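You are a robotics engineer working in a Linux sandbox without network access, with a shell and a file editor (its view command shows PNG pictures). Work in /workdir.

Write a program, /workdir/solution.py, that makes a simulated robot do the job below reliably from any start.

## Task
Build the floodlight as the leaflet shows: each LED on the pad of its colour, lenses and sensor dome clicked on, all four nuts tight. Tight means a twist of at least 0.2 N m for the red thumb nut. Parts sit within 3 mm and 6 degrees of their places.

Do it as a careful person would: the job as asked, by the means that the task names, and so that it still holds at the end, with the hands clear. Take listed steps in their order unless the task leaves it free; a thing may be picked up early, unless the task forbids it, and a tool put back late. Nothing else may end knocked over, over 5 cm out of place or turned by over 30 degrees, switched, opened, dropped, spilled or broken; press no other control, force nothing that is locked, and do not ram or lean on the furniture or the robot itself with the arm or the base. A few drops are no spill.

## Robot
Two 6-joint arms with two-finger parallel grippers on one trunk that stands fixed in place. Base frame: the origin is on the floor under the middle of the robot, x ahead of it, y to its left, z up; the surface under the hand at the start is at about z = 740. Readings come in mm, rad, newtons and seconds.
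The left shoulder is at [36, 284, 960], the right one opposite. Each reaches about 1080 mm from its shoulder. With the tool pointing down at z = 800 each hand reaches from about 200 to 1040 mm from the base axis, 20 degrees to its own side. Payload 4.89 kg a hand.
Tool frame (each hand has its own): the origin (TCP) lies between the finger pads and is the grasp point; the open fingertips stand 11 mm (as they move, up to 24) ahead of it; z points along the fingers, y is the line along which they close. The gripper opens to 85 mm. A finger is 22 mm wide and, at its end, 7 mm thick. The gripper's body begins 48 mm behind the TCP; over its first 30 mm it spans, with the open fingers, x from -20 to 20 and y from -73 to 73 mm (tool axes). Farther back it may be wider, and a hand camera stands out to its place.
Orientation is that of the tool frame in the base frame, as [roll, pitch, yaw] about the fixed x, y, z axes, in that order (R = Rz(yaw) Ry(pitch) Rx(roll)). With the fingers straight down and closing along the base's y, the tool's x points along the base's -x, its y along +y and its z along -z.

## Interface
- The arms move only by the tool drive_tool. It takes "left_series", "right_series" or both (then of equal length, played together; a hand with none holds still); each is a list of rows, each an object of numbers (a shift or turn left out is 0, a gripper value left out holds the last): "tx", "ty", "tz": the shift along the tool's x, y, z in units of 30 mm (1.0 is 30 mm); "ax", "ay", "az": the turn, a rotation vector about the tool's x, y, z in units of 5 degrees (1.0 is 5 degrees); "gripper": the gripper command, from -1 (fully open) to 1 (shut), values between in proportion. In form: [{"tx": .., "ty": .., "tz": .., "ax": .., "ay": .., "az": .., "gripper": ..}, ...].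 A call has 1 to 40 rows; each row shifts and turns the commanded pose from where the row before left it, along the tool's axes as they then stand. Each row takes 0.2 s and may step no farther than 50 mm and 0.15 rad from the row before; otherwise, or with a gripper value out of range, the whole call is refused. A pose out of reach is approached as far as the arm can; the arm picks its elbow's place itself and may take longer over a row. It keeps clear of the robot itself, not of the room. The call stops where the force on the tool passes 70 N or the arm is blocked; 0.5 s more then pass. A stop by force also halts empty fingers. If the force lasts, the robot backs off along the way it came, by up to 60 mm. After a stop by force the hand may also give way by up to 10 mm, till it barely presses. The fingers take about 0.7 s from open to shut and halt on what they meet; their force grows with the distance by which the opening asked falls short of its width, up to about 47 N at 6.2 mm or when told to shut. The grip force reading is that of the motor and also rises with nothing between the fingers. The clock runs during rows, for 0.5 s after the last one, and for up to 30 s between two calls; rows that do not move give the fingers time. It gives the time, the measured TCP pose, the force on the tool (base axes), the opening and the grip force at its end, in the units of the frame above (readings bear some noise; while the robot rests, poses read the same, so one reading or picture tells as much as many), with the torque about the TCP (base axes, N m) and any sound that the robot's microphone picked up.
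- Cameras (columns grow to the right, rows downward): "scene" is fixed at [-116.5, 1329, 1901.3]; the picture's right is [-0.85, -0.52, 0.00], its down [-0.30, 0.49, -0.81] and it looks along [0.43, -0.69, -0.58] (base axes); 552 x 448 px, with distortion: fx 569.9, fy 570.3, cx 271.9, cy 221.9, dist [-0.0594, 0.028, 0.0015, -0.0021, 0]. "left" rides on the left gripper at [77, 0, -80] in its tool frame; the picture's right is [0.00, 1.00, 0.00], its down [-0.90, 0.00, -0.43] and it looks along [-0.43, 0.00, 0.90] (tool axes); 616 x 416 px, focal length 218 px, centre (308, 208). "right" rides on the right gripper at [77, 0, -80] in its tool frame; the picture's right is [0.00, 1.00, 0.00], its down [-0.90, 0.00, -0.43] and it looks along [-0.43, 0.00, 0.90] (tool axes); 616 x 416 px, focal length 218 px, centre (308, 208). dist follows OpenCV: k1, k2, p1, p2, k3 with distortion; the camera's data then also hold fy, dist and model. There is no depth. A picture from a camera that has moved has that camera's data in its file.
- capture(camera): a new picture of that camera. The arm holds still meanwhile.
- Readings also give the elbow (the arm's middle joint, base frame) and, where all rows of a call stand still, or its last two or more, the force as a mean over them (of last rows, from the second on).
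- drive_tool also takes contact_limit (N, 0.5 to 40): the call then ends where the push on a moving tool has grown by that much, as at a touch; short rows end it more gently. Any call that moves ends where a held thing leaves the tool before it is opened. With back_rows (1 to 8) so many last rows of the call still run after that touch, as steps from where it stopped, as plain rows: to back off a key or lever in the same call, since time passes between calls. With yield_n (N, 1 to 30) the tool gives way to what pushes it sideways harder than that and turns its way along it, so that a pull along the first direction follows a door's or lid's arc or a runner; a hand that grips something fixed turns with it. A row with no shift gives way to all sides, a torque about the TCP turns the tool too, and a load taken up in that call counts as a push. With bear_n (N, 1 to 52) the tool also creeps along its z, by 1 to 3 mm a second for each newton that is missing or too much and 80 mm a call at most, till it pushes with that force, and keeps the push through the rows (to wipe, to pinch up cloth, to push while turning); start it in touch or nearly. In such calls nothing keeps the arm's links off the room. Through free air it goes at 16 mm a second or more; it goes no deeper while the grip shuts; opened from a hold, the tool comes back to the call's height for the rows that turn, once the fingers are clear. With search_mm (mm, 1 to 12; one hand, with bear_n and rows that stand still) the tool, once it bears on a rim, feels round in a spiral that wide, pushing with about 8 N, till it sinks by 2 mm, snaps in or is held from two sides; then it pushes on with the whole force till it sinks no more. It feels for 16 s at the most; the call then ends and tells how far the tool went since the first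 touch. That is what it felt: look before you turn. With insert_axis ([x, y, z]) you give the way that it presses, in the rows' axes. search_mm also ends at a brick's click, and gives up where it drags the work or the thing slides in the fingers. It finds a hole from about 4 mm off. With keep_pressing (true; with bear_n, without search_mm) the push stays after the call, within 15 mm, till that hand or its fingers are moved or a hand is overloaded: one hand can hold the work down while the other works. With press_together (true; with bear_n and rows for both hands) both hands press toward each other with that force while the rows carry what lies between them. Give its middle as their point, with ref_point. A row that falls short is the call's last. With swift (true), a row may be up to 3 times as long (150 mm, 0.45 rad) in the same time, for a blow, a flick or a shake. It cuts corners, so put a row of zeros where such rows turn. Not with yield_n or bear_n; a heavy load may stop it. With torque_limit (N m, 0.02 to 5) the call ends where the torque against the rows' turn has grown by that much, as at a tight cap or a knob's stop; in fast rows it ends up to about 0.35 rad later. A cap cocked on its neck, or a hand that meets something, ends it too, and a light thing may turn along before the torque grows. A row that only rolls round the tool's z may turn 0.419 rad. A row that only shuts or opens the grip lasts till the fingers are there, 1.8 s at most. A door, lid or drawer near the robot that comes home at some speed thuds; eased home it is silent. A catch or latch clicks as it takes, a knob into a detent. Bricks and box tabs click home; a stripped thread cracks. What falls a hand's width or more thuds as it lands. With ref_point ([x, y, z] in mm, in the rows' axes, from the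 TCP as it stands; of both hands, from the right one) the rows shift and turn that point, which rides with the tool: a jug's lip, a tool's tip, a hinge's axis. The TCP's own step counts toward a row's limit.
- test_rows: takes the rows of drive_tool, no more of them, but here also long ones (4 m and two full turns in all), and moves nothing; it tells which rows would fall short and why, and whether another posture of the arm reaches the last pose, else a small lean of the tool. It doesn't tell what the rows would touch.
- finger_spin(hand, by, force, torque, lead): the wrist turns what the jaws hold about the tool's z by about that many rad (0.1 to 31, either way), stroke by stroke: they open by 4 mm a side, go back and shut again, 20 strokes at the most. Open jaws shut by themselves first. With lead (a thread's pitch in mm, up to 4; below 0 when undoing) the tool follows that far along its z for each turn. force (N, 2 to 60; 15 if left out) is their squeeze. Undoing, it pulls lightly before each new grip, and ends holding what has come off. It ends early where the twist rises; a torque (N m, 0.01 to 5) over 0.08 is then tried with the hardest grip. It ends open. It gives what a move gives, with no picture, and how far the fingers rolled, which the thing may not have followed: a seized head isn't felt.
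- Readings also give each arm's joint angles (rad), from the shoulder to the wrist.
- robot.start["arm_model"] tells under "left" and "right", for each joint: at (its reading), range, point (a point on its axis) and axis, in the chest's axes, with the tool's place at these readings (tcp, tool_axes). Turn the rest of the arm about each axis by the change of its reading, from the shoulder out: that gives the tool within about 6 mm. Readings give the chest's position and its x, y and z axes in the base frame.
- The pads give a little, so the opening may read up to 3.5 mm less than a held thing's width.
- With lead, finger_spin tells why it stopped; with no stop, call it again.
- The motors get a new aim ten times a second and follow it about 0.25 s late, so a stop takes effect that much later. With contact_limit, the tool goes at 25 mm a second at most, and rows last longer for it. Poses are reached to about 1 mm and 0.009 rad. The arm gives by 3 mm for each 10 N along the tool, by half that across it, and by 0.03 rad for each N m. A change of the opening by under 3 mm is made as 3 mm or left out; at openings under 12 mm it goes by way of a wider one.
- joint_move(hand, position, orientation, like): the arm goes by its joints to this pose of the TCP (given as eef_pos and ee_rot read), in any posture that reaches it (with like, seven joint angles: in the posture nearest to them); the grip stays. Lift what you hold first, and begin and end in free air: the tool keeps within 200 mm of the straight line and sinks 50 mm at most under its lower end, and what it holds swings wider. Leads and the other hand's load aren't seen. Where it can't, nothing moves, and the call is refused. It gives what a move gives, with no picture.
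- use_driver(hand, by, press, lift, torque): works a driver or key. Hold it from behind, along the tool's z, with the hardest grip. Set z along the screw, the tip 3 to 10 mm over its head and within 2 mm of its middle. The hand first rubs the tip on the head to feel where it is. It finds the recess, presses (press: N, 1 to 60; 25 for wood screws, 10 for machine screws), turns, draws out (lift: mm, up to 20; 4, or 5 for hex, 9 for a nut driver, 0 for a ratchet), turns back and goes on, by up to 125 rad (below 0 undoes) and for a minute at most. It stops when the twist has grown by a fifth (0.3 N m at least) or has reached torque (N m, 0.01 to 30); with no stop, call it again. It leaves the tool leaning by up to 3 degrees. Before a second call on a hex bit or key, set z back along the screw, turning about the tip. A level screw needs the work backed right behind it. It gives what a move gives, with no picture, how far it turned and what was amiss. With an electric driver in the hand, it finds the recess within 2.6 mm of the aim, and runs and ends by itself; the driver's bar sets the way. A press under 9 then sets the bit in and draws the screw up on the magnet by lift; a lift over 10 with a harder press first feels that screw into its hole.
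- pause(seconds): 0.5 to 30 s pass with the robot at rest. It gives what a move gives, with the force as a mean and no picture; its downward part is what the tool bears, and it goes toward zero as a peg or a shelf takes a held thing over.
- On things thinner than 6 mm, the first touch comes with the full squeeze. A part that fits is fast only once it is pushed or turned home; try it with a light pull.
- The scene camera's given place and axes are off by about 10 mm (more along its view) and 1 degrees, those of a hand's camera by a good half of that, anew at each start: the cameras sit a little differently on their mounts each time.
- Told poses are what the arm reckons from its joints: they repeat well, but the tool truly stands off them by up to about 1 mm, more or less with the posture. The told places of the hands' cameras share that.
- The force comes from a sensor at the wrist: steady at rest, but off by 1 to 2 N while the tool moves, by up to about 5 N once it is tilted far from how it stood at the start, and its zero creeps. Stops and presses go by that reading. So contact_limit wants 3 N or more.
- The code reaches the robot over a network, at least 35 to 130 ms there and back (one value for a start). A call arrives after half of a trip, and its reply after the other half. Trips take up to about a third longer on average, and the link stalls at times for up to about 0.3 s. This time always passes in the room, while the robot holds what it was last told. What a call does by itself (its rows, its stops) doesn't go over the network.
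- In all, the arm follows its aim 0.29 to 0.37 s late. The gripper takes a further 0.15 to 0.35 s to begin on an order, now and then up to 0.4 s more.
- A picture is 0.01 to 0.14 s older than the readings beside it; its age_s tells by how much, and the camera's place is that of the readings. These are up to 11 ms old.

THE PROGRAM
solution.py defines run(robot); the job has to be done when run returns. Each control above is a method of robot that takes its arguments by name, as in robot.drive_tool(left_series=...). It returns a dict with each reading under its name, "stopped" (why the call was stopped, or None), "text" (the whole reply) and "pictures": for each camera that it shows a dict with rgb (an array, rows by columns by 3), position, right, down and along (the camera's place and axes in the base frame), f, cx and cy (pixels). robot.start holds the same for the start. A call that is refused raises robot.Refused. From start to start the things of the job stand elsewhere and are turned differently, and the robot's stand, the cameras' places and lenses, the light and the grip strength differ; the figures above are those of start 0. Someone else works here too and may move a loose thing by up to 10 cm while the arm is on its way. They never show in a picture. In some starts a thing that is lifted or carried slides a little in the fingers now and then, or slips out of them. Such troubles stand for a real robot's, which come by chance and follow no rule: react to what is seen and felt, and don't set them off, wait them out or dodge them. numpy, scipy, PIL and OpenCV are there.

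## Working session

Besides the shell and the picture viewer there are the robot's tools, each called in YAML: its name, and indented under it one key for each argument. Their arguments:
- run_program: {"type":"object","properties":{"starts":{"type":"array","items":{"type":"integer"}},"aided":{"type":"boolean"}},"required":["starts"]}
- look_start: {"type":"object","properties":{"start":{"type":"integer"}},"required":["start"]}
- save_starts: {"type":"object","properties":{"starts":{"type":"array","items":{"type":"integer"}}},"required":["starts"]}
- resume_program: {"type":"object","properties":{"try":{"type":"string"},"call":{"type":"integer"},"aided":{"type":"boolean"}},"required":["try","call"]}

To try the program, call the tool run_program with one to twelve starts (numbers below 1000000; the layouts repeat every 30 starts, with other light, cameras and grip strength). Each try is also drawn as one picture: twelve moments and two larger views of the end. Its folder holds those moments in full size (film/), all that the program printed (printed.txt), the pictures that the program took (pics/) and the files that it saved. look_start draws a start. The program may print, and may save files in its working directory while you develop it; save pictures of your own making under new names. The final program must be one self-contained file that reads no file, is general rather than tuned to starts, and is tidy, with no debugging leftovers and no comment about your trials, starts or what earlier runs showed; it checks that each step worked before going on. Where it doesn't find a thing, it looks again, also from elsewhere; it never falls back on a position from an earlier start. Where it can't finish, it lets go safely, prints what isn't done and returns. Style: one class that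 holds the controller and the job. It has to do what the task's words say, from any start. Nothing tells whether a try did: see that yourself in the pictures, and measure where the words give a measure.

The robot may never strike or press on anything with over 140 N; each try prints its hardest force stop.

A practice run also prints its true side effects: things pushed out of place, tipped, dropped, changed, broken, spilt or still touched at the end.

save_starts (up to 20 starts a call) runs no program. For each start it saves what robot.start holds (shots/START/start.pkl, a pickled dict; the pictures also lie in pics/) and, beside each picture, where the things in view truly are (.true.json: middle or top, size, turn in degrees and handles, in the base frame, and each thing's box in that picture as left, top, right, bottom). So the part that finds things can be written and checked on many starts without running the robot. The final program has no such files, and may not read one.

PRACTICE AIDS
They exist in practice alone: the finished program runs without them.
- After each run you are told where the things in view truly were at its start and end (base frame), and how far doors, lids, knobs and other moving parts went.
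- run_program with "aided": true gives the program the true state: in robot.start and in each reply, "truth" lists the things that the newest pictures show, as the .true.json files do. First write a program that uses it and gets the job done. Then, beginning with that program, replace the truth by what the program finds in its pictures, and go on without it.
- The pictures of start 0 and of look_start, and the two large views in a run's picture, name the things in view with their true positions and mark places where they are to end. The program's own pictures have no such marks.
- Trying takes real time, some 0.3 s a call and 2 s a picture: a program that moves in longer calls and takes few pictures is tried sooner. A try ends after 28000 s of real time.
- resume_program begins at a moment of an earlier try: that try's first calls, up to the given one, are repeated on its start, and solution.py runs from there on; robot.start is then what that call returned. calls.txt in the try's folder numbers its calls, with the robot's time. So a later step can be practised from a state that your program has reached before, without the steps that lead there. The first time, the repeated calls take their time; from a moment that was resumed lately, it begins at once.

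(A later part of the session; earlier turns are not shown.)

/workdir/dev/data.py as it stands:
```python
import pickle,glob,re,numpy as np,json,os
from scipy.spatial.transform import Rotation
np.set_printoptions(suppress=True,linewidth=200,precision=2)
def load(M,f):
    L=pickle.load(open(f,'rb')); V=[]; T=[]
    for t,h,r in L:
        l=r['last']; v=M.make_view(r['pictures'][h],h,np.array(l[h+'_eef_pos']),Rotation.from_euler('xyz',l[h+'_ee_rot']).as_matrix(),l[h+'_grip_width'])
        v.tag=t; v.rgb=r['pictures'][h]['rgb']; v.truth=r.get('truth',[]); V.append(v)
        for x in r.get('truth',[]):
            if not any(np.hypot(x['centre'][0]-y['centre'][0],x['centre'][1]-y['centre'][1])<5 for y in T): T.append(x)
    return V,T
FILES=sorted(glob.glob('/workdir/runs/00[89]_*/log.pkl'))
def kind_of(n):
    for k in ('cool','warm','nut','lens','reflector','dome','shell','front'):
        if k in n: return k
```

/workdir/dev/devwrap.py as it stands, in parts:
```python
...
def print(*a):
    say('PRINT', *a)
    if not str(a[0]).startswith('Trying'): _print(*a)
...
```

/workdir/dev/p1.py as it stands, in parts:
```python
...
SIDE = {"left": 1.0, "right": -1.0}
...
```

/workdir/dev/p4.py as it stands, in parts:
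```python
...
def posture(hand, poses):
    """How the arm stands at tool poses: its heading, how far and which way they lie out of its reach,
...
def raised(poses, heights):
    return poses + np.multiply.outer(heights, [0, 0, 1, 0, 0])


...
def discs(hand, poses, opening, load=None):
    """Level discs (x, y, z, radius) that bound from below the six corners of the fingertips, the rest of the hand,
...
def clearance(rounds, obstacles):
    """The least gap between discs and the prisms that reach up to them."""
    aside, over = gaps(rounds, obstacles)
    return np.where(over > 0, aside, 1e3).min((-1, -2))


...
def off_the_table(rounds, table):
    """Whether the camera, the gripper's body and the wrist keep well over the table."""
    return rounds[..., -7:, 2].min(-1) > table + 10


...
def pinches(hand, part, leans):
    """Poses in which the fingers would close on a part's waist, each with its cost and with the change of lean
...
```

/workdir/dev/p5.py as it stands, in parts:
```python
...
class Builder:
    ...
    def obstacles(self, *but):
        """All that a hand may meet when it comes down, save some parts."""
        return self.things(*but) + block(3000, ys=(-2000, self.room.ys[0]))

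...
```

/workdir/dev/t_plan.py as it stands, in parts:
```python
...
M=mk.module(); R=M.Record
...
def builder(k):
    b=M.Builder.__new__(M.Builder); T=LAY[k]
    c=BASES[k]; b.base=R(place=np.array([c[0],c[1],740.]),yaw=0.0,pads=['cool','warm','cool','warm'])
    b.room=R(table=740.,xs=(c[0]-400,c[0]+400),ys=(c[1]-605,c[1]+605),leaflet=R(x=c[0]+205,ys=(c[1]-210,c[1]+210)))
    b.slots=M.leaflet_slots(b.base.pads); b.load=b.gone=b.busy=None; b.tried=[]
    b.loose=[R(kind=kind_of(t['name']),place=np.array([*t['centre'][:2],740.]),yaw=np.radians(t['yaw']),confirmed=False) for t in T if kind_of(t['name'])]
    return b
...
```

```bash
cd /workdir/dev && cat p2.py p3.py
```

```text
# ---------------------------------------------------------------- fitting outlines

SOUND_MATCH = 0.4


def smooth_shade(view, name):
    return blurred(shade(view.colour, name), 0.6)


def outlines(views, edges, thing):
    """Points along the outlines that each view should show of a thing, with their normals there."""
    traces = []
    for view in views:
        for body, name in edges:
            pixels = project(view, placed(body, thing))
            order = cv2.convexHull(pixels.astype(np.float32), returnPoints=False)[:, 0]
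            order = np.r_[order, order[0]]
            steps = np.diff(pixels[order], axis=0)
            run = np.r_[0, np.cumsum(np.linalg.norm(steps, axis=1))]
            stops = np.linspace(0, run[-1], int(np.clip(run[-1] / 2, 12, 120)) + 2)[1:-1]
            points = np.array([np.interp(stops, run, column) for column in body[order].T]).T
            normals = unit(steps[np.searchsorted(run, stops) - 1])[:, ::-1] * [1, -1]
            traces.append(Record(view=view, points=points, normals=normals, name=name,
                                 picture=smooth_shade(view, name)))
    return traces


def contrast(trace, pixels, reach=0.8):
    """How much stronger the shade is inside the outline than outside, and where that can be seen."""
    def read(image, at, how):
        return cv2.remap(image, at.astype(np.float32), None, how)

    inside, outside = (read(trace.picture, pixels + s * trace.normals, cv2.INTER_CUBIC) for s in (-reach, reach))
    return inside - outside, read(trace.view.clear, pixels, cv2.INTER_NEAREST) > 0


def search(views, edges, guess, span, swing):
    """The best match on a grid of shifts and turns round a guess, then on a finer grid round that match."""
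    traces = outlines(views, edges, guess)
    for trace in traces:
        depth = (placed(trace.points, guess) - trace.view.place) @ trace.view.axes[:, 2]
        trace.scale = trace.view.focal / np.maximum(depth, 50)[:, None]
    radius = max(np.linalg.norm(body[:, :2], axis=1).max() for body, _ in edges)
    step = max(span / 20, min(1 / np.mean([trace.scale.mean() for trace in traces]), 1.0))
    best = guess
    for _ in range(2):
        offsets = np.arange(-np.ceil(span / step), np.ceil(span / step) + 1) * step
        shifts = box(offsets, offsets, [0.0])
        turns = np.ceil(swing * radius / (1.5 * step))
        matches = []
        for yaw in best.yaw + np.arange(-turns, turns + 1) * swing / max(turns, 1):
            total = seen = 0
            for trace in traces:
                points = placed(trace.points, Record(place=best.place, yaw=yaw)) + shifts[:, None]
                strength, valid = contrast(trace, project(trace.view, points), 0.6 + 0.7 * step * trace.scale)
                total, seen = total + (np.tanh(strength / 0.12) * valid).sum(1), seen + valid.sum(1)
            score = total / np.maximum(seen, 0.7 * seen.max() + 1)
            matches.append(Record(score=score.max(), place=best.place + shifts[score.argmax()], yaw=yaw))
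        best = max(matches, key=lambda match: match.score)
        span, swing, step = 1.5 * step, min(swing, 2 * step / radius), step / 3
    return best


def fit(views, edges, guess, span, swing=0.0):
    """The level pose near a guess, at its height, in which a thing's outlines match the views.

    The score is the share of the outlines in sight that is matched by an edge.
    """
    def pose(v):
        return Record(place=np.array([v[0], v[1], guess.place[2]]), yaw=v[2])

    def misses(v):
        return np.concatenate([((project(t.view, placed(t.points, pose(v))) - t.found) * t.normals).sum(1) * t.weight
                               for t in traces] + [(v - start) * [0.1, 0.1, 1 if swing else 1e4]])

    coarse = search(views, edges, guess, span, swing)
    values = start = np.r_[coarse.place[:2], coarse.yaw]
    traces = outlines(views, edges, coarse)
    for width in (2.0, 1.5, 1.5):
        offsets = np.arange(-width, width + 0.01, 0.125)
        for trace in traces:
            pixels = project(trace.view, placed(trace.points, pose(values)))
            strength, valid = contrast(trace, pixels + offsets[:, None, None] * trace.normals)
            peak = strength.argmax(0)
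            trace.found, trace.valid = pixels + offsets[peak, None] * trace.normals, valid.all(0)
            inner = (peak > 0) & (peak < len(offsets) - 1)
            trace.weight = np.clip(strength.max(0) / 0.06, 0, 1) * trace.valid * inner
        values = least_squares(misses, values, loss="cauchy", f_scale=0.5, x_scale="jac").x
    weight, valid = (np.concatenate([getattr(t, name) for t in traces]) for name in ("weight", "valid"))
    matched = (weight > 0.4) & (np.abs(misses(values)[:len(weight)]) < 0.8 * weight)
    found = pose(values)
    found.score = matched.sum() / max(valid.sum(), 0.35 * len(valid))
    return found


def drift(before, after, part):
    """By how many pixels the outlines of a held part have moved between two views."""
    lags, shifts = np.arange(-12, 12.01, 0.25), []
    for trace in outlines([before], KINDS[part.kind].edges, part):
        pixels = project(before, placed(trace.points, part)) + lags[:, None, None] * trace.normals
        old, valid = contrast(trace, pixels)
        trace.picture = smooth_shade(after, trace.name)
        old, new = (np.tanh(np.abs(edge) / 0.12) * valid for edge in (old, contrast(trace, pixels)[0]))
        core = old[32:-32] - old[32:-32].mean(0)
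        match = np.array([(core * new[k:k + len(core)]).sum(0) for k in range(65)])
        match = uniform_filter1d(match, match.shape[1] // 6, axis=1, mode="wrap")
        shifts += list(np.abs(lags[16 + match.argmax(0)])[valid[44:53].all(0)])
    return np.median(shifts)


def steepest(views, place, count):
    """The views that show a place from most nearly above."""
    def slant(view):
        u, v = np.round(project(view, place)).astype(int)
        shown = 20 < u < view.clear.shape[1] - 20 and 15 < v < view.clear.shape[0] - 15 and view.clear[v, u]
        return np.linalg.norm(view.place - place) ** 2 / (view.place[2] - place[2]) + (0 if shown else 1e5)

    return sorted(views, key=slant)[:count]


# ---------------------------------------------------------------- finding things on the table

MAP_STEP = 2.0
MAP_XS, MAP_YS = np.arange(200, 1250, MAP_STEP), np.arange(-760, 760, MAP_STEP)


def mosaic(views, height):
    """All views laid on one level plane, the steepest counting most; what none shows looks like table."""
    total, weights = np.full((len(MAP_XS), len(MAP_YS), 3), 1e-5, np.float32), 1e-5
    for view in views:
        colour, valid = flatten(view, MAP_XS, MAP_YS, height)
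        aside = np.add.outer((MAP_XS - view.place[0]) ** 2, (MAP_YS - view.place[1]) ** 2)
        weight = (valid / (1 + aside / (view.place[2] - height) ** 2) ** 6).astype(np.float32)[..., None]
        total, weights = total + colour * weight, weights + weight
    return total / weights, weights[..., 0] > 2e-4


def on_table(room, margin):
    return np.outer((MAP_XS > room.xs[0] + margin) & (MAP_XS < room.xs[1] - margin),
                    (MAP_YS > room.ys[0] + margin) & (MAP_YS < room.ys[1] - margin))


def find_room(views, table):
    """The table's bounds and the foot of the leaflet that stands on it."""
    colour, seen = mosaic(views, table + 3)
    colour = cv2.blur(colour, (3, 3))
    bare = cv2.morphologyEx((has(colour, "table") & seen).astype(np.uint8), cv2.MORPH_OPEN, np.ones((9, 9)))
    xs, ys = MAP_XS[bare.sum(1) * MAP_STEP > 250], MAP_YS[bare.sum(0) * MAP_STEP > 250]
    if len(xs) < 100 or len(ys) < 100:
        return None
    room = Record(table=table, xs=(xs[0], xs[-1]), ys=(ys[0], ys[-1]))
    paper = (has(colour, "white") & on_table(room, 20)).astype(np.uint8)
    _, labels, stats, _ = cv2.connectedComponentsWithStats(cv2.morphologyEx(paper, cv2.MORPH_OPEN, np.ones((3, 3))))
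    wide = [k for k in range(1, len(stats)) if stats[k, cv2.CC_STAT_WIDTH] * MAP_STEP > 300]
    if not wide:
        return None
    rows, columns = np.nonzero(labels == max(wide, key=lambda k: stats[k, cv2.CC_STAT_AREA]))
    foot = np.nonzero(np.bincount(rows) * MAP_STEP > 120)[0][0]
    ys = MAP_YS[columns[(rows >= foot) & (rows < foot + 45)]]
    room.leaflet = Record(x=MAP_XS[foot], ys=(min(ys.min(), ys.max() - LEAFLET_WIDTH),
                                              max(ys.max(), ys.min() + LEAFLET_WIDTH)))
    return room


def candidates(name, colour, room):
    """Places on a mosaic that look like a kind of part, the best first."""
    kind = KINDS[name]
    large = name in LARGE
    cells = np.ceil(kind.zones[-1][2] * (1.42 if large else 1) / MAP_STEP)
    offsets = np.arange(-cells, cells + 1) * MAP_STEP
    grid = np.stack(np.meshgrid(offsets, offsets, indexing="ij"), -1)
    yaws = np.radians(np.arange(0, 90, 4.5)) if large else [0.0]
    classes = [has(colour, zone[0]).astype(np.float32) for zone in kind.zones]
    scores = []
    for yaw in yaws:
        distance = np.linalg.norm(grid @ about_z(yaw)[:2, :2], np.inf if large else 2, axis=-1)
        masks = [((distance >= inner) & (distance <= outer)).astype(np.float32) for _, inner, outer in kind.zones]
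        scores.append(np.prod([cv2.filter2D(c, -1, m / m.sum()) for c, m in zip(classes, masks)], axis=0))
    score = np.max(scores, axis=0) * on_table(room, 12)
    for _ in range(kind.count + 4):
        i, j = np.unravel_index(score.argmax(), score.shape)
        if score[i, j] < (0.35 if large else 0.5):
            return
        yield Record(place=np.array([MAP_XS[i], MAP_YS[j], room.table]), score=score[i, j],
                     yaw=yaws[np.argmax([s[i, j] for s in scores])])
        cv2.circle(score, (int(j), int(i)), int(1.7 * kind.half / MAP_STEP), 0, -1)


def find_parts(views, room, base, names):
    """The parts of these kinds that stand upright on the table."""
    views = masked(views, [placed(body, base) for body in base_bodies()] + [leaflet_body(room.leaflet, room.table)])
    parts = []
    for name in names:
        kind, found = KINDS[name], []
        for guess in candidates(name, mosaic(views, room.table + kind.level)[0], room):
            best = steepest(views, guess.place + UP * kind.level, 3)
            swing = 0.0 if not kind.square else 0.15 if name in LARGE else QUARTER / 2
            part = fit(best, kind.edges, guess, 32 if name == "shell" else 10, swing)
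            if part.score + guess.score > 1.1:
                found.append(changed(part, kind=name, confirmed=False))
                views = masked(views, [placed(body, part) for body in bodies(found[-1])])
            if len(found) == kind.count:
                break
        parts += found
    return parts


# ---------------------------------------------------------------- finding a part that may lie in any way

SURE_SCORE, LEAST_SCORE = 17.0, 8.0


def unexplained(views, name, parts, room, base):
    """Copies of views without what lies off the table and the known things that might pass for a kind of part."""
    alike = {"reflector": ["reflector", "lens", "nut", "dome"], "dome": ["reflector"], "shell": LARGE, "front": LARGE}
    pieces = [placed(body, part) for part in parts if part.kind in alike.get(name, [name]) for body in bodies(part)]
    pieces += [middle + square(PAD_HALF, 0) for middle, colour in zip(pad_middles(base), base.pads) if colour == name]
    lines = [placed(body, part) for part in parts if part.kind in LARGE + LEDS * (name == "reflector")
             for body in bodies(part) + [body for body, _ in KINDS[part.kind].edges]]
    lines += [placed(square(half, PLATE_TOP + 3), base) for half in (PLATE_HALF - 2, LIP_INSIDE + 1)]
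    views = masked(masked(views, lines, filled=False), pieces + [leaflet_body(room.leaflet, room.table)])
    (low, high), margin = np.transpose([room.xs, room.ys]), -15 if name in ("nut", *LEDS) else 12
    for view in views:
        pixels = np.indices(view.clear.shape[::-1]).T
        rays = np.dstack([(pixels - view.centre) / view.focal, np.ones(view.clear.shape)]) @ view.axes.T
        spots = view.place[:2] + rays[..., :2] * (view.place[2] - room.table) / np.maximum(-rays[..., 2:], 1e-3)
        view.clear &= ((spots > low + margin) & (spots < high - margin)).all(-1)
    return views


def blobs(views, name, near, span, table, count, apart):
    """The spots near a place, well apart, that most views show in the looks of a part."""
    xs, ys = (np.arange(c - span, c + span, MAP_STEP) for c in near[:2])
    size = int(2 * KINDS[name].half / MAP_STEP) | 1
    views = [changed(view, colour=has(view.colour, KINDS[name].looks).astype(np.float32)) for view in views]
    heights = table + np.arange(6, STUD_TOP + 25, 8)
    votes = []
    for height in heights:
        laid = [flatten(view, xs, ys, height) for view in views]
        share = sum(looks * valid for looks, valid in laid) / (sum(valid for _, valid in laid) + 1.0)
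        votes.append(cv2.blur(share ** 3, (size, size)))
    best, level = blurred(np.max(votes, axis=0), size / 8), np.argmax(votes, axis=0)
    for _ in range(count):
        i, j = np.unravel_index(best.argmax(), best.shape)
        if best[i, j] > 0.005:
            yield np.array([xs[i], ys[j], heights[level[i, j]]])
        cv2.circle(best, (int(j), int(i)), int(apart / MAP_STEP), 0, -1)


def evidence(view, name):
    """For each pixel: whether it has a part's looks (1), has not (-1) or is too dark to tell, and the direction
    of an edge there, as a vector of twice its angle."""
    logs = blurred(np.log(view.colour + 0.15), 0.5)
    edges = ((cv2.Sobel(logs, -1, 0, 1) - 1j * cv2.Sobel(logs, -1, 1, 0)) ** 2).mean(-1)
    edges /= (np.abs(edges) + blurred(np.abs(edges), 1.5)) / 2 + 0.05
    shaded = has(view.colour, "dark") & (name in LEDS)
    layers = [np.where(has(view.colour, KINDS[name].looks), 1, shaded - 0.99), edges.real, edges.imag]
    return (np.dstack(layers) * view.clear[..., None]).astype(np.float32)


def agreement(view, mesh, places, axes):
    """For each pose of a mesh: the evidence along its edges, their length in sight, the evidence on the bands
    that have the part's looks, and their area in sight. Pixels are complex numbers here."""
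    def read(pixels):
        rows = pixels.reshape(len(pixels), -1)
        values = cv2.remap(view.evidence, rows.real, rows.imag, cv2.INTER_LINEAR)
        return np.moveaxis(values, -1, 0).reshape(3, *pixels.shape)

    points = places[:, None] + mesh.points.reshape(-1, 3) @ np.swapaxes(axes, 1, 2)
    corners = project(view, points).astype(np.float32).view(np.complex64).reshape(-1, *mesh.points.shape[:2])
    beside = np.roll(corners, 1, 2)
    faces = ((beside[:, 1:] - corners[:, :-1]).conj() * (corners[:, 1:] - beside[:, :-1])).imag / 2
    facing = np.pad(faces > 0, ((0, 0), (1, 1), (0, 0)))
    matched = length = 0
    for start, end, shown in ((corners, beside, facing[:, 1:] | facing[:, :-1]),
                              (corners[:, 1:], corners[:, :-1], (faces > 0) != np.roll(faces > 0, -1, 2))):
        run, (looks, cosine, sine) = (end - start) * shown, read((start + end) / 2)
        along = run ** 2 / (np.abs(run) + 1e-6)
        matched += (along.real * cosine + along.imag * sine).sum((1, 2))
        length += np.abs(run * (looks != 0)).sum((1, 2))
    middles = (corners + beside) / 2
    looks = read((middles[:, 1:] + middles[:, :-1]) / 2)[0] * faces.clip(0) * mesh.marked
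    scale = ((places - view.place) @ view.axes[:, 2] / view.focal).clip(0, 1)
    return np.array([matched, length, looks.sum((1, 2)) * scale, np.abs(looks).sum((1, 2)) * scale]) * scale


def find_stray(views, name, spots, floors):
    """The pose that agrees best with the views, by ever smaller random steps from ever fewer guesses.

    The guesses compete in groups of one tilt. Those that rest on a floor keep their tilt, and are preferred.
    """
    def rated(guess):
        places = guess.middle - guess.axes[..., 2] * kind.height / 2
        points = places[:, None] + surface(name)[::2] @ np.swapaxes(guess.axes, 1, 2)
        aside, over = gaps(np.pad(points, ((0, 0), (0, 0), (0, 1))), floors)
        sunk = np.where(aside < 0, over, -1e3).max((1, 2))
        places[:, 2] += np.where(guess.resting, sunk, sunk.clip(0))
        matched, length, looks, area = sum(agreement(view, mesh, places, guess.axes)
                                           for view in views for mesh in kind.meshes)
        weight = (1 + looks / (area + 100)) * np.where(guess.resting, 0.5, 0.43)
        score = (weight * matched - 0.1 * length + 0.02 * looks) / kind.half
        return changed(guess, place=places, middle=places + guess.axes[..., 2] * kind.height / 2, score=score)

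    kind, random, sharp = KINDS[name], np.random.default_rng(0), [evidence(view, name) for view in views]
    rests, free = ((0,), (5, 15, 30)) if name in LARGE else ((0, 61 if name == "reflector" else 90, 180),
                                                             (10, 40, 90, 140, 170))
    tilts = np.radians(rests + free)
    group, spot, yaw = (grid.ravel() for grid in np.meshgrid(
        range(len(tilts)), range(len(spots)), np.radians(np.arange(0, 360, 24)), indexing="ij"))
    angles = np.c_[yaw, tilts[group], random.uniform(0, QUARTER, len(yaw)) * (group >= len(rests))]
    best = Record(middle=np.array(spots)[spot], axes=Rotation.from_euler("ZYZ", angles).as_matrix(),
                  resting=group < len(rests))
    for steps, reach, sigma, keep in ((15, 6.0, 3.0, 60), (40, 5.0, 2.0, 20), (50, 2.5, 1.0, 4), (90, 0.8, 0.5, 1)):
        views = [changed(view, evidence=blurred(image, sigma)) for view, image in zip(views, sharp)]
        best = rated(best)
        size = (steps, len(best.score), 6)
        for step in reach * random.normal(size=size) * (random.random(size) < 0.4):
            step[best.resting, 3:5] = 0
            trial = rated(changed(best, middle=best.middle + step[:, :3],
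                                  axes=turn(step[:, 3:] / kind.half) @ best.axes))
            better = trial.score > best.score
            for key, values in vars(best).items():
                values[better] = getattr(trial, key)[better]
        ranks = np.argsort(np.argsort(-best.score.reshape(len(tilts), -1))).ravel()
        best = Record(**{key: values[ranks < keep] for key, values in vars(best).items()})
    return Record(kind=name, **{key: values[best.score.argmax()] for key, values in vars(best).items()})


def find_again(views, name, near, parts, room, base):
    """What looks most like a part near a place and is none of the known parts; a stray unless it stands upright
    on the table."""
    kind, views = KINDS[name], unexplained(views, name, parts, room, base)
    spots = [*blobs(views, name, near, 170, room.table, 20, 30), near, *near + ring(50, 0)[::8]]
    spots += [part.place + UP * kind.height / 2 for part in find_parts(views, room, base, [name])]
    floors = block(room.table) + prisms(base, [square(LIP_INSIDE, 0, PLATE_TOP)])
    floors += [row for part in parts if part.kind == "front" for row in prisms(part, bodies(part)[:1])]
    part = find_stray(views, name, spots, floors)
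    if part.axes[2, 2] < np.cos(0.1) or part.place[2] > room.table + 2:
        return part
    guess = Record(place=np.r_[part.middle[:2], room.table], yaw=np.arctan2(part.axes[1, 0], part.axes[0, 0]))
    upright = fit(views, kind.edges, guess, 4, 0.1 if kind.square else 0.0)
    return changed(upright, kind=name, score=part.score, confirmed=True)
```

```bash
cd /workdir/dev && export OMP_NUM_THREADS=1 OPENBLAS_NUM_THREADS=1 && cat mk.py && time python t_plan.py 25; ls ../runs | tail -12; head -c 5000 ../runs/026_start145/printed.txt
```

```text
import sys,types,os
D=os.path.dirname(os.path.abspath(__file__))
def source(n=9): return ''.join(open(f'{D}/p{k}.py').read() for k in range(1,n+1) if os.path.exists(f'{D}/p{k}.py'))
def module(n=9):
    M=types.ModuleType('M'); exec(compile(source(n),'solution.py','exec'),M.__dict__); return M
25 [800. -35.] 4s coo:m12 n12 h77/102 e30 war:m12 n14 h53/60 e30 coo:m12 n13 h60/60 e30 war:SHIFT [] 0.0s ref:m12 n10 h58/74 e17 ref:SHIFT 0.00/12 1.4s ref:m12 n15 h51/56 e17 ref:m12 n19 h56/102 e17 len:m12 n11 h74/102 e13 len:m12 n14 h67/85 e13 len:m12 n20 h39/85 e13 she:m12 n13 h102/102 e72 fro:m12 n13 h102/102 e26 nut:m12 n23 h15/102 e22 nut:SHIFT 0.15/9 0.9s nut:SHIFT 0.15/6 0.4s
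025_start121
025_start122
025_start123
025_start124
026_start137
026_start141
026_start142
026_start145
026_start146
026_start149
026_start153
026_start154
Stopped: the step failed each time. Not fitted: warm, reflector, reflector, reflector, reflector, lens, lens, lens, lens, shell, front, nut, nut, nut, nut, dome.
calls 835 sim 1709 s real 1222 s retries 13
real	0m4.047s
user	0m3.512s
sys	0m0.453s
```

```bash
cd /workdir/dev && cat devwrap.py build.py t_case.py t_gr.py
```

```text
# ======== development wrapper
import pickle, time, traceback
np.set_printoptions(suppress=True, precision=2, linewidth=200)
INJECT = @INJECT@
LOG, OUT, CUR = [], [], [None]
def say(*a):
    OUT.append(' '.join(str(x) for x in a))
def _r(x):
    return np.round(np.asarray(x, float), 2).tolist()
def _copy(r):
    return None if r is None else Record(**{k: (v.copy() if isinstance(v, np.ndarray) else v) for k, v in vars(r).items()})
_fit = fit
def fit(views, edges, guess, span, swing=0.0):
    r = _fit(views, edges, guess, span, swing)
    if len(views) == 1:
        say('   fit', getattr(views[0], 'idx', -1), 'n', len(edges), 'at', _r(r.place), 'd', _r((r.place - guess.place)[:2]), 'dyaw %.2f sc %.2f' % (np.degrees(r.yaw - guess.yaw), r.score))
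        LOG.append(('fit', getattr(views[0], 'idx', -1), edges, Record(place=guess.place.copy(), yaw=guess.yaw), span, swing, _copy(r), CUR[0]))
    return r
_drift = drift
def drift(a, b, part):
    d = _drift(a, b, part); say('   drift', a.idx, b.idx, d); return d
_again = find_again
def find_again(views, name, near, *rest):
    t0 = time.process_time(); r = _again(views, name, near, *rest); b = B[0]
    LOG.append(('again', [v.idx for v in views], name, near.copy(), [_copy(p) for p in b.loose], b.fitted(), _copy(b.room), _copy(b.base), _copy(r)))
    T = [t for t in {str(t['centre']): t for ts in b.robot.truth for t in ts}.values() if name in t['name'] and not any(np.hypot(*(p.place[:2] - t['centre'][:2])) < 6 and p.kind == name for p in b.loose + b.fitted())]
    say('   again', views[0].idx, name, 'near', _r(near), '->', r and (_r(getattr(r, 'middle', r.place)), 'tilt %.0f' % np.degrees(np.arccos(np.clip(axes_of(r)[2, 2], -1, 1))), 'stray' if is_stray(r) else 'upright', round(float(r.score))),
        'TRUE', [(t['centre'], t.get('tilt')) for t in T], '%.0fs' % (time.process_time() - t0))
    return r
B = [None]
class Spy:
    def __init__(s, r):
        s.r = r; s.start = r.start; s.Refused = r.Refused; s.n = 0; s.pic = None; s.truth = []; s.due = None
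        s.rng = np.random.default_rng(int(r.start['pictures']['left']['rgb'].sum()) if 'left' in r.start.get('pictures', {}) else 1)
        s.kinds = INJECT[s.rng.integers(len(INJECT))] if INJECT else {}
        s.kinds = dict(s.kinds)
    def arm(s, kind):
        s.due = None
        if s.kinds.get(kind, 0) > 0 and s.rng.random() < 0.6:
            s.due = int(s.rng.integers(2, 24)); s.kind = kind
    def raw(s, name, **kw):
        s.n += 1; r = getattr(s.r, name)(**kw)
        if name == 'capture':
            s.pic = r; s.truth = s.truth[-4:] + [r.get('truth') or []]
        else:
            h = kw.get('hand') or ('left' if 'left_series' in kw else 'right'); rows = kw.get(h + '_series', [])
            say(' ', s.n, '%.0fs' % r['time_s'], h[0], name[:6], len(rows), {k: v for k, v in kw.items() if not k.endswith('series') and k != 'hand'} or '', r[h + '_eef_pos'], 'F', r[h + '_force'], 'w', r[h + '_grip_width'], (r['stopped'] or '')[:70], r.get('heard') or '', r.get('fingers rolled') or '')
        return r
    def __getattr__(s, name):
        return lambda **kw: s.raw(name, **kw)
    def drive_tool(s, **kw):
        key = 'left_series' if 'left_series' in kw else 'right_series'; rows = kw[key]; load = B[0].load
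        if s.due is not None and load and 'tx' in rows[0]:
            if s.due < len(rows):
                w = KINDS[load.kind].width; rows = [dict(r) for r in rows[:s.due + 3]]; rows[s.due]['gripper'] = 1 - 2 * (w + 8) / 85
                s.due = None; s.kinds[s.kind] -= 1; say('   INJECT', load.kind)
                s.raw('drive_tool', **{**kw, key: rows})
                return {**s.raw('pause', seconds=0.5), 'stopped': 'injected: the held thing left the tool'}
            s.due -= len(rows)
        return s.raw('drive_tool', **kw)
class Dev(Builder):
    def look(s, hand):
        v = Builder.look(s, hand); v.idx = sum(e[0] == 'view' for e in LOG); r = s.robot.pic
        p = dict(r['pictures'][hand]); p['rgb'] = cv2.imencode('.png', p['rgb'])[1]
        LOG.append(('view', v.idx, hand, p, v.tcp, v.tool, v.opening, s.mount[hand], r.get('truth'), s.robot.n, CUR[0]))
        say('   view', v.idx, 'call', s.robot.n); return v
    def build(s):
        if 'drops' not in s.robot.kinds: return Builder.build(s)
        s.get_bearings(); rng = s.robot.rng; plan = s.robot.kinds['drops']
        for k in rng.permutation(len(plan)):
            name, where = plan[k].split('@'); name = rng.choice(['cool', 'warm']) if name == 'led' else name
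            try:
                s.make_safe()
                tgt = {'base': s.base}.get(where) or [p for p in s.loose if p.kind == where][-1]
                g = next(g for g in s.grasps_of([p for p in s.loose if p.kind == name and p is not tgt], [0.0]) if SIDE[g.hand] * tgt.place[1] > -120)
                if not s.pick(g): continue
                xy = tgt.place[:2] + rng.uniform(-1, 1, 2) * (80 if where in ('base', *LARGE) else 20); say('   INJECT', plan[k])
                s.travel(g.hand, np.r_[xy, s.room.table + rng.uniform(15, 70) - s.load.offset[2], s.pose(g.hand)[3:]]); s.let_go(g.hand)
                for n in range(3):
                    try: s.make_safe(); s.account(); say('! OK'); break
                    except RuntimeError as e: say('! retry', e)
                else:
                    say('! LOST'); s.make_safe(); s.gone = None
                    T = [t for ts in s.robot.truth for t in ts]; s.loose = [p for p in s.loose if not is_stray(p)]
                    for nm, c in (Counter(x.kind for x in s.open_slots()) - Counter(p.kind for p in s.loose)).items():
                        for x in [x for x in s.slots if x.kind == nm][:c]: s.slots = [y for y in s.slots if y is not x]
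            except (StopIteration, IndexError): pass
            except RuntimeError as e:
                say('! prep', e); s.attempt(s.account)
def _trace(name):
    f = getattr(Builder, name)
    def g(s, *a):
        show = [(x.kind, _r(getattr(x, 'middle', getattr(x, 'place', 0)))) if hasattr(x, 'kind') else (x.hand, x.part.kind, _r(x.pose), x.opening, round(float(x.merit), 1), _r(x.swing)) if hasattr(x, 'merit') else _r(x) if isinstance(x, np.ndarray) else x if isinstance(x, (str, int, float)) else '.' for x in a]
        old = CUR[0]; CUR[0] = name; say('>', name, *show)
        try: r = f(s, *a)
        except RuntimeError as e:
            if not hasattr(e, 'told'): e.told = 1; say('!', name, e)
            raise
        finally: CUR[0] = old
        if name == 'feel': say('< feel %.2f' % r[0], 'miss', _r((s.pose(a[0]) - a[1])[[0, 1, 3]]))
        if name == 'get_bearings': say('< parts', len(s.loose), 'table', s.room.table, 'base', _r(s.base.place), [(p.kind, _r(p.place[:2])) for p in s.loose])
        if name == 'take_stock': say('! stock missing', dict(Counter(x.kind for x in s.open_slots()) - Counter(p.kind for p in s.loose)))
        if name == 'check': say('< check', r)
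        if name == 'pick' and r:
            say('< load', _r(s.load.offset), round(s.load.yaw, 3))
            if is_stray(a[0].part): s.robot.due = None
            else: s.robot.arm(s.load.kind)
        return r
    setattr(Dev, name, g)
for _n in 'take_stock bring make_room pick put_down shift_aside set_in check feel get_bearings pull_base calibrate_hand screw_down sight look_for fasten push_aside'.split(): _trace(_n)
_print = print
def print(*a):
    say('PRINT', *a)
    if not str(a[0]).startswith('Trying'): _print(*a)
def run(robot):
    t0 = time.time(); b = B[0] = Dev(Spy(robot))
    try: b.run()
    except Exception: print(traceback.format_exc()[-900:])
    finally:
        print('calls', b.robot.n, 'sim %.0f s' % b.reading['time_s'], 'real %.0f s' % (time.time() - t0), 'retries', sum(l.startswith('PRINT Trying') for l in OUT))
        open('trace.txt', 'w').write('\n'.join(OUT) + '\n')
        for k in range(0, len(LOG), 70): pickle.dump(LOG[k:k + 70], open('log%02d.pkl' % (k // 70), 'wb'))
import sys,mk
P={'d1':{'drops':'lens@front lens@front reflector@front reflector@shell nut@front nut@shell dome@front dome@shell dome@base led@shell lens@lens reflector@reflector nut@base lens@shell'.split()},'d2':{'drops':'front@base shell@base front@lens shell@reflector shell@nut front@nut dome@base dome@base nut@base nut@base'.split()},'a':{'cool':1,'warm':1,'reflector':4,'lens':4,'shell':1,'front':2,'nut':3,'dome':2},'b':{'lens':4,'shell':2,'front':3,'nut':5,'dome':3},'led':{'cool':2,'warm':2},'ref':{'reflector':4},'lens':{'lens':4},'large':{'shell':2,'front':2,'dome':2},'nut':{'nut':4,'dome':2}}
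inj=[{k:n for p in a.split('+') for k,n in P[p].items()} for a in sys.argv[1:] if a!='final']
open('/workdir/solution.py','w').write(mk.source()+('' if 'final' in sys.argv else open(mk.D+'/devwrap.py').read().replace('@INJECT@',repr(inj))))
from t_plan import *
import glob
def case(pat):
    a,V,t=pickle.load(open(sorted(glob.glob(f'cases/*{pat}*'))[0],'rb'))
    b=M.Builder.__new__(M.Builder); b.base,b.room,b.loose=a.base,a.room,a.loose+[a.res]; b.slots=M.leaflet_slots(b.base.pads); b.load=b.gone=b.busy=None; b.tried=[]
    for s in b.slots: s.done=any(f.kind==s.kind and np.linalg.norm(f.place-b.seat(s).place)<3 for f in a.fitted)
    return b,a.res,t
from t_case import *
np.set_printoptions(precision=2,suppress=True,linewidth=200)
for pat in sys.argv[1:]:
    b,p,t=case(pat); t0=time.time(); out=[]
    for n in range(3):
        w=b.grasps_of([p],M.LEANS)
        if not w: out.append('none push %.0f'%max(M.shove(h,p,b.obstacles(p),b.room.table).merit for h in M.SIDE)); break
        g=w[0]; out.append('%s %s sw %.2f m %.0f'%(g.hand[0],g.pose[2:].round(2),g.swing,g.merit)); b.tried.append(g.pose)
    print(pat,p.kind,' | '.join(out),'%.1fs'%((time.time()-t0)/3))
```

```bash
cd /workdir/dev && export OMP_NUM_THREADS=1 OPENBLAS_NUM_THREADS=1 && grep -v "^ " ../runs/026_start145/trace.txt | cut -c1-260 | head -60; cat > t_25.py <<'E'
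from t_plan import *
np.set_printoptions(precision=2,suppress=True,linewidth=200)
b=builder(25)
p=[p for p in b.loose if p.kind=='warm' and p.place[0]>900][0]
print(p, [(o.kind,o.place) for o in b.loose if np.linalg.norm(o.place-p.place)<150])
for hand in M.SIDE:
    poses,sw,cost=M.pinches(hand,p,M.LEANS)
    arm=M.posture(hand,poses); rounds=M.discs(hand,poses,43)
    gap=M.clearance(rounds,b.obstacles(p)); ex=np.maximum(arm.excess,M.posture(hand,M.raised(poses,29)).excess)
    ac=np.maximum(-M.SIDE[hand]*poses[:,1],-M.SIDE[hand]*arm.joints[:,0,1])
    for k in np.nonzero(ex<5)[0][::5]: print(hand,poses[k],'gap %.0f ex %.0f across %.0f twist %.2f'%(gap[k],ex[k],ac[k],poses[k,3]-arm.heading[k]),M.off_the_table(rounds[k],740))
E
python t_25.py
```

```text
> get_bearings
> calibrate_hand left
> feel left [734.25, -35.0, 793.84, -1.57, 0.0] 8
< feel -0.04 miss [-0.35, -0.4, 0.0]
> calibrate_hand right
< parts 19 table 739.9614436168099 base [800.57, -35.25, 739.98] [('shell', [881.48, 177.97]), ('front', [844.35, -261.88]), ('cool', [672.24, -136.21]), ('cool', [584.7, 127.42]), ('warm', [514.31, 19.9]), ('warm', [931.41, 2.62]), ('nut', [706.69, 418.46]), 
> pull_base
> shift_aside . .
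> pick ('left', 'nut', [939.41, 52.46, 769.49, 0.52, 0.3], 40.0, -4.9, 0.0)
< load [6.26, -0.0, -29.04] 0.0
> put_down left . .
> feel left [845.96, 151.62, 769.0, -0.26, 0.3] 8
! feel the nut part has slipped out of the fingers
PRINT Trying again: the nut part has slipped out of the fingers.
> look_for nut [851.55, 149.39, 772.26]
> shift_aside . .
> pick ('right', 'nut', [904.54, -490.33, 769.67, -1.31, 0.15], 40.0, 8.4, 0.0)
< load [6.38, -0.0, -29.04] 0.0
> put_down right . .
! put_down the nut part has slipped out of the fingers
PRINT Trying again: the nut part has slipped out of the fingers.
> take_stock
! stock missing {'nut': 1}
> look_for nut [903.25, -466.23, 758.66]
> shift_aside . .
> pick ('right', 'nut', [984.61, -456.61, 770.19, -0.13, 0.15], 40.0, 9.9, 0.0)
< load [2.63, 0.0, -30.14] 0.0
> put_down right . .
> feel right [894.46, -404.32, 770.1, -0.26, 0.15] 8
< feel -0.20 miss [0.04, 0.42, 0.0]
> shift_aside . .
> pick ('right', 'nut', [903.15, -484.14, 770.19, -0.92, 0.15], 40.0, 9.4, 0.0)
< load [2.68, -0.0, -30.14] 0.0
> put_down right . .
! put_down the nut part has slipped out of the fingers
PRINT Trying again: the nut part has slipped out of the fingers.
> look_for nut [803.58, -392.73, 761.56]
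> shift_aside . .
> pick ('right', 'nut', [887.17, -429.51, 765.93, 1.18, 0.0], 40.0, 5.9, -0.0)
< load [0.27, 0.36, -26.04] 0.0
> put_down right . .
> feel right [656.64, -405.27, 766.0, -0.26, -0.0] 8
< feel -0.20 miss [-0.14, 0.17, 0.0]
> look_for nut [656.86, -404.83, 739.76]
> shift_aside . .
> pick ('right', 'nut', [666.91, -405.8, 764.25, -0.13, -0.9], 40.0, 26.2, 1.57)
< load [16.54, 0.31, -22.72] 0.0
> put_down right . .
> feel right [640.95, -401.02, 762.68, -0.26, 0.67] 8
< feel 3.02 miss [0.15, -0.18, 0.0]
> look_for nut [657.16, -405.16, 742.98]
> shift_aside . .
> pick ('right', 'nut', [667.05, -433.44, 764.25, -0.0, -0.9], 40.0, 29.3, 1.57)
< load [11.44, -0.09, -26.29] 0.0
> put_down right . .
> feel right [645.97, -401.96, 766.25, -0.26, 0.67] 8
< feel 0.95 miss [-0.37, -0.24, 0.0]
> look_for nut [656.63, -405.22, 740.91]
> bring ('warm', [36.0, -36.0])
> sight right ('warm', [36.0, -36.0])
namespace(kind='warm', place=array([931.,   3., 740.]), yaw=np.float64(1.6580627893946132), confirmed=False) [('warm', array([931.,   3., 740.])), ('nut', array([945.,  55., 740.]))]
left [918.4    1.9  763.19   0.09   0.3 ] gap -18 ex -22 across 4 twist 0.43 True
left [931.73   3.06 767.33  -3.05  -0.3 ] gap -6 ex -11 across 3 twist -2.72 True
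left [915.98   1.69 761.11   0.09   0.45] gap -29 ex -49 across 7 twist 0.45 True
left [929.69  18.02 761.11  -1.48   0.45] gap -19 ex -9 across -18 twist -1.30 True
left [930.79   5.46 767.2    1.66  -0.45] gap -15 ex -3 across -5 twist 1.86 True
left [928.54   2.79 767.2   -3.05  -0.45] gap -21 ex -38 across 6 twist -2.70 True
left [913.9    1.5  758.69   0.09   0.6 ] gap -81 ex -68 across 10 twist 0.47 True
left [929.5   20.1  758.69  -1.48   0.6 ] gap -11 ex -22 across -20 twist -1.34 True
left [930.51   8.59 766.59   1.66  -0.6 ] gap -20 ex -18 across -9 twist 1.82 True
left [925.41   2.51 766.59  -3.05  -0.6 ] gap -28 ex -59 across 9 twist -2.68 True
left [913.06   1.43 757.46   0.09   0.67] gap -82 ex -75 across 12 twist 0.47 True
left [929.43  20.94 757.46  -1.48   0.67] gap -7 ex -27 across -21 twist -1.35 True
left [911.73   1.31 755.03   0.09   0.8 ] gap -82 ex -83 across 14 twist 0.49 False
left [929.31  22.27 755.03  -1.48   0.8 ] gap -15 ex -34 across -22 twist -1.38 False
left [930.16  12.55 765.07   1.66  -0.8 ] gap -10 ex -31 across -13 twist 1.77 True
left [921.45   2.16 765.07  -3.05  -0.8 ] gap -15 ex -77 across 13 twist -2.66 True
left [930.    14.4  764.02   1.66  -0.9 ] gap -5 ex -35 across -14 twist 1.75 True
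left [919.6    2.   764.02  -3.05  -0.9 ] gap -77 ex -80 across 15 twist -2.65 True
right [918.4    1.9  763.19   0.09   0.3 ] gap -18 ex -26 across 2 twist -0.25 True
right [931.73   3.06 767.33   3.23  -0.3 ] gap -6 ex -13 across 3 twist 2.90 True
right [915.98   1.69 761.11   0.09   0.45] gap -29 ex -55 across 2 twist -0.26 True
right [928.54   2.79 767.2    3.23  -0.45] gap -21 ex -43 across 3 twist 2.89 True
right [913.9    1.5  758.69   0.09   0.6 ] gap -81 ex -77 across 2 twist -0.27 True
right [932.5  -14.1  758.69   1.66   0.6 ] gap 1 ex 4 across -14 twist 1.51 True
right [916.78   1.76 760.66   3.23  -0.6 ] gap -24 ex -74 across 2 twist 2.87 True
right [915.79   1.67 759.63   0.09   0.67] gap -81 ex -82 across 2 twist -0.27 True
right [932.33 -12.21 759.63   1.66   0.67] gap 1 ex 2 across -12 twist 1.52 True
right [914.16   1.53 757.54   0.09   0.8 ] gap -82 ex -93 across 2 twist -0.28 False
right [932.47 -13.84 757.54   1.66   0.8 ] gap -27 ex -2 across -14 twist 1.55 False
right [919.02   1.95 762.56   3.23  -0.8 ] gap -13 ex -89 across 2 twist 2.86 True
right [932.05  -8.98 762.56  -1.48  -0.8 ] gap 1 ex -2 across -9 twist -1.60 True
right [917.43   1.81 761.27   3.23  -0.9 ] gap -77 ex -93 across 2 twist 2.86 True
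right [932.19 -10.57 761.27  -1.48  -0.9 ] gap -27 ex -4 across -11 twist -1.58 True
```

```bash
cd /workdir/dev && grep -v "^ " ../runs/026_start145/trace.txt | cut -c1-200 | sed -n '60,140p'; ls -d ../runs/*_start{25,55,85,115,145} 2>/dev/null
```

```text
> sight right ('warm', [36.0, -36.0])
> pick ('right', 'warm', [514.31, 19.9, 768.62, 0.3, 0.0], 50.0, 11.8, 0.0)
< load [-0.06, -0.0, -28.84] 0.0
> set_in right ('warm', [836.94, -71.46, 769.98])
> feel right [837.0, -71.46, 798.82, -0.0, 0.0] 9.0
< feel 2.68 miss [-0.1, 0.16, 0.0]
> check ('warm', [36.0, -36.0])
> feel right [835.74, -70.54, 806.28, 0.0, 0.0] 4
< feel 0.42 miss [0.06, 0.44, 0.0]
< check True
> bring ('cool', [36.0, 36.0])
> sight right ('cool', [36.0, 36.0])
> pick ('right', 'cool', [672.24, -136.21, 768.62, -0.02, 0.0], 50.0, 11.8, 0.0)
< load [-0.66, -0.0, -28.64] 0.0
> set_in right ('cool', [836.48, 0.48, 769.98])
> feel right [837.14, 0.48, 798.62, 0.0, 0.0] 9.0
< feel 2.68 miss [-0.14, 0.02, -0.0]
> check ('cool', [36.0, 36.0])
> feel right [837.12, 0.87, 806.28, 0.0, 0.0] 4
< feel 0.32 miss [0.08, -0.37, -0.0]
< check True
> bring ('cool', [-36.0, -36.0])
> sight left ('cool', [-36.0, -36.0])
> pick ('left', 'cool', [584.7, 127.42, 768.62, -0.06, 0.0], 50.0, 11.8, 0.0)
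< load [-0.15, 0.0, -28.24] 0.0
> set_in left ('cool', [763.85, -70.87, 769.98])
> feel left [764.0, -70.87, 798.22, 0.0, 0.0] 9.0
< feel 0.48 miss [0.0, 0.07, -0.0]
> check ('cool', [-36.0, -36.0])
> feel left [763.7, -70.47, 806.28, -0.01, 0.0] 4
< feel -0.08 miss [0.1, 0.37, 0.0]
< check True
> bring ('warm', [-36.0, 36.0])
> shift_aside . .
> make_room ('warm', [931.41, 2.62, 739.96]) .
> push_aside ('warm', [931.41, 2.62, 739.96])
! make_room no hand can take the warm part
PRINT Trying again: no hand can take the warm part.
> look_for warm [931.41, 2.62, 739.96]
> bring ('warm', [-36.0, 36.0])
> check ('cool', [-36.0, -36.0])
> feel left [763.9, -70.58, 806.28, -0.0, 0.0] 4
< feel 0.02 miss [-0.2, 0.08, 0.0]
< check True
> check ('warm', [36.0, -36.0])
> feel right [835.5, -70.35, 806.28, -0.0, 0.0] 4
< feel 0.32 miss [0.3, -0.35, -0.0]
< check True
> check ('cool', [36.0, 36.0])
> feel right [836.75, 1.08, 806.28, -0.0, 0.0] 4
< feel 0.42 miss [-0.05, -0.18, -0.0]
< check True
> shift_aside . .
> make_room ('warm', [931.42, 2.97, 739.96]) .
> push_aside ('warm', [931.42, 2.97, 739.96])
! make_room no hand can take the warm part
PRINT Trying again: no hand can take the warm part.
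> take_stock
! stock missing {'warm': 1}
> look_for warm [931.42, 2.97, 739.96]
> bring ('warm', [-36.0, 36.0])
> check ('cool', [-36.0, -36.0])
> feel left [763.94, -70.4, 806.28, -0.0, 0.0] 4
< feel -0.28 miss [-0.14, -0.4, -0.0]
< check True
> check ('warm', [36.0, -36.0])
> feel right [835.48, -70.49, 806.28, -0.0, 0.0] 4
< feel 0.42 miss [-0.38, 0.19, -0.0]
< check True
> check ('cool', [36.0, 36.0])
> feel right [837.03, 0.79, 806.28, -0.0, 0.0] 4
< feel 0.12 miss [0.07, -0.59, -0.0]
< check True
> shift_aside . .
> make_room ('warm', [931.32, 2.95, 739.96]) .
> push_aside ('warm', [931.32, 2.95, 739.96])
! make_room no hand can take the warm part
PRINT Trying again: no hand can take the warm part.
> look_for warm [931.32, 2.95, 739.96]
> bring ('warm', [-36.0, 36.0])
> check ('cool', [-36.0, -36.0])
../runs/009_start55
../runs/020_start85
../runs/024_start115
../runs/026_start145
```

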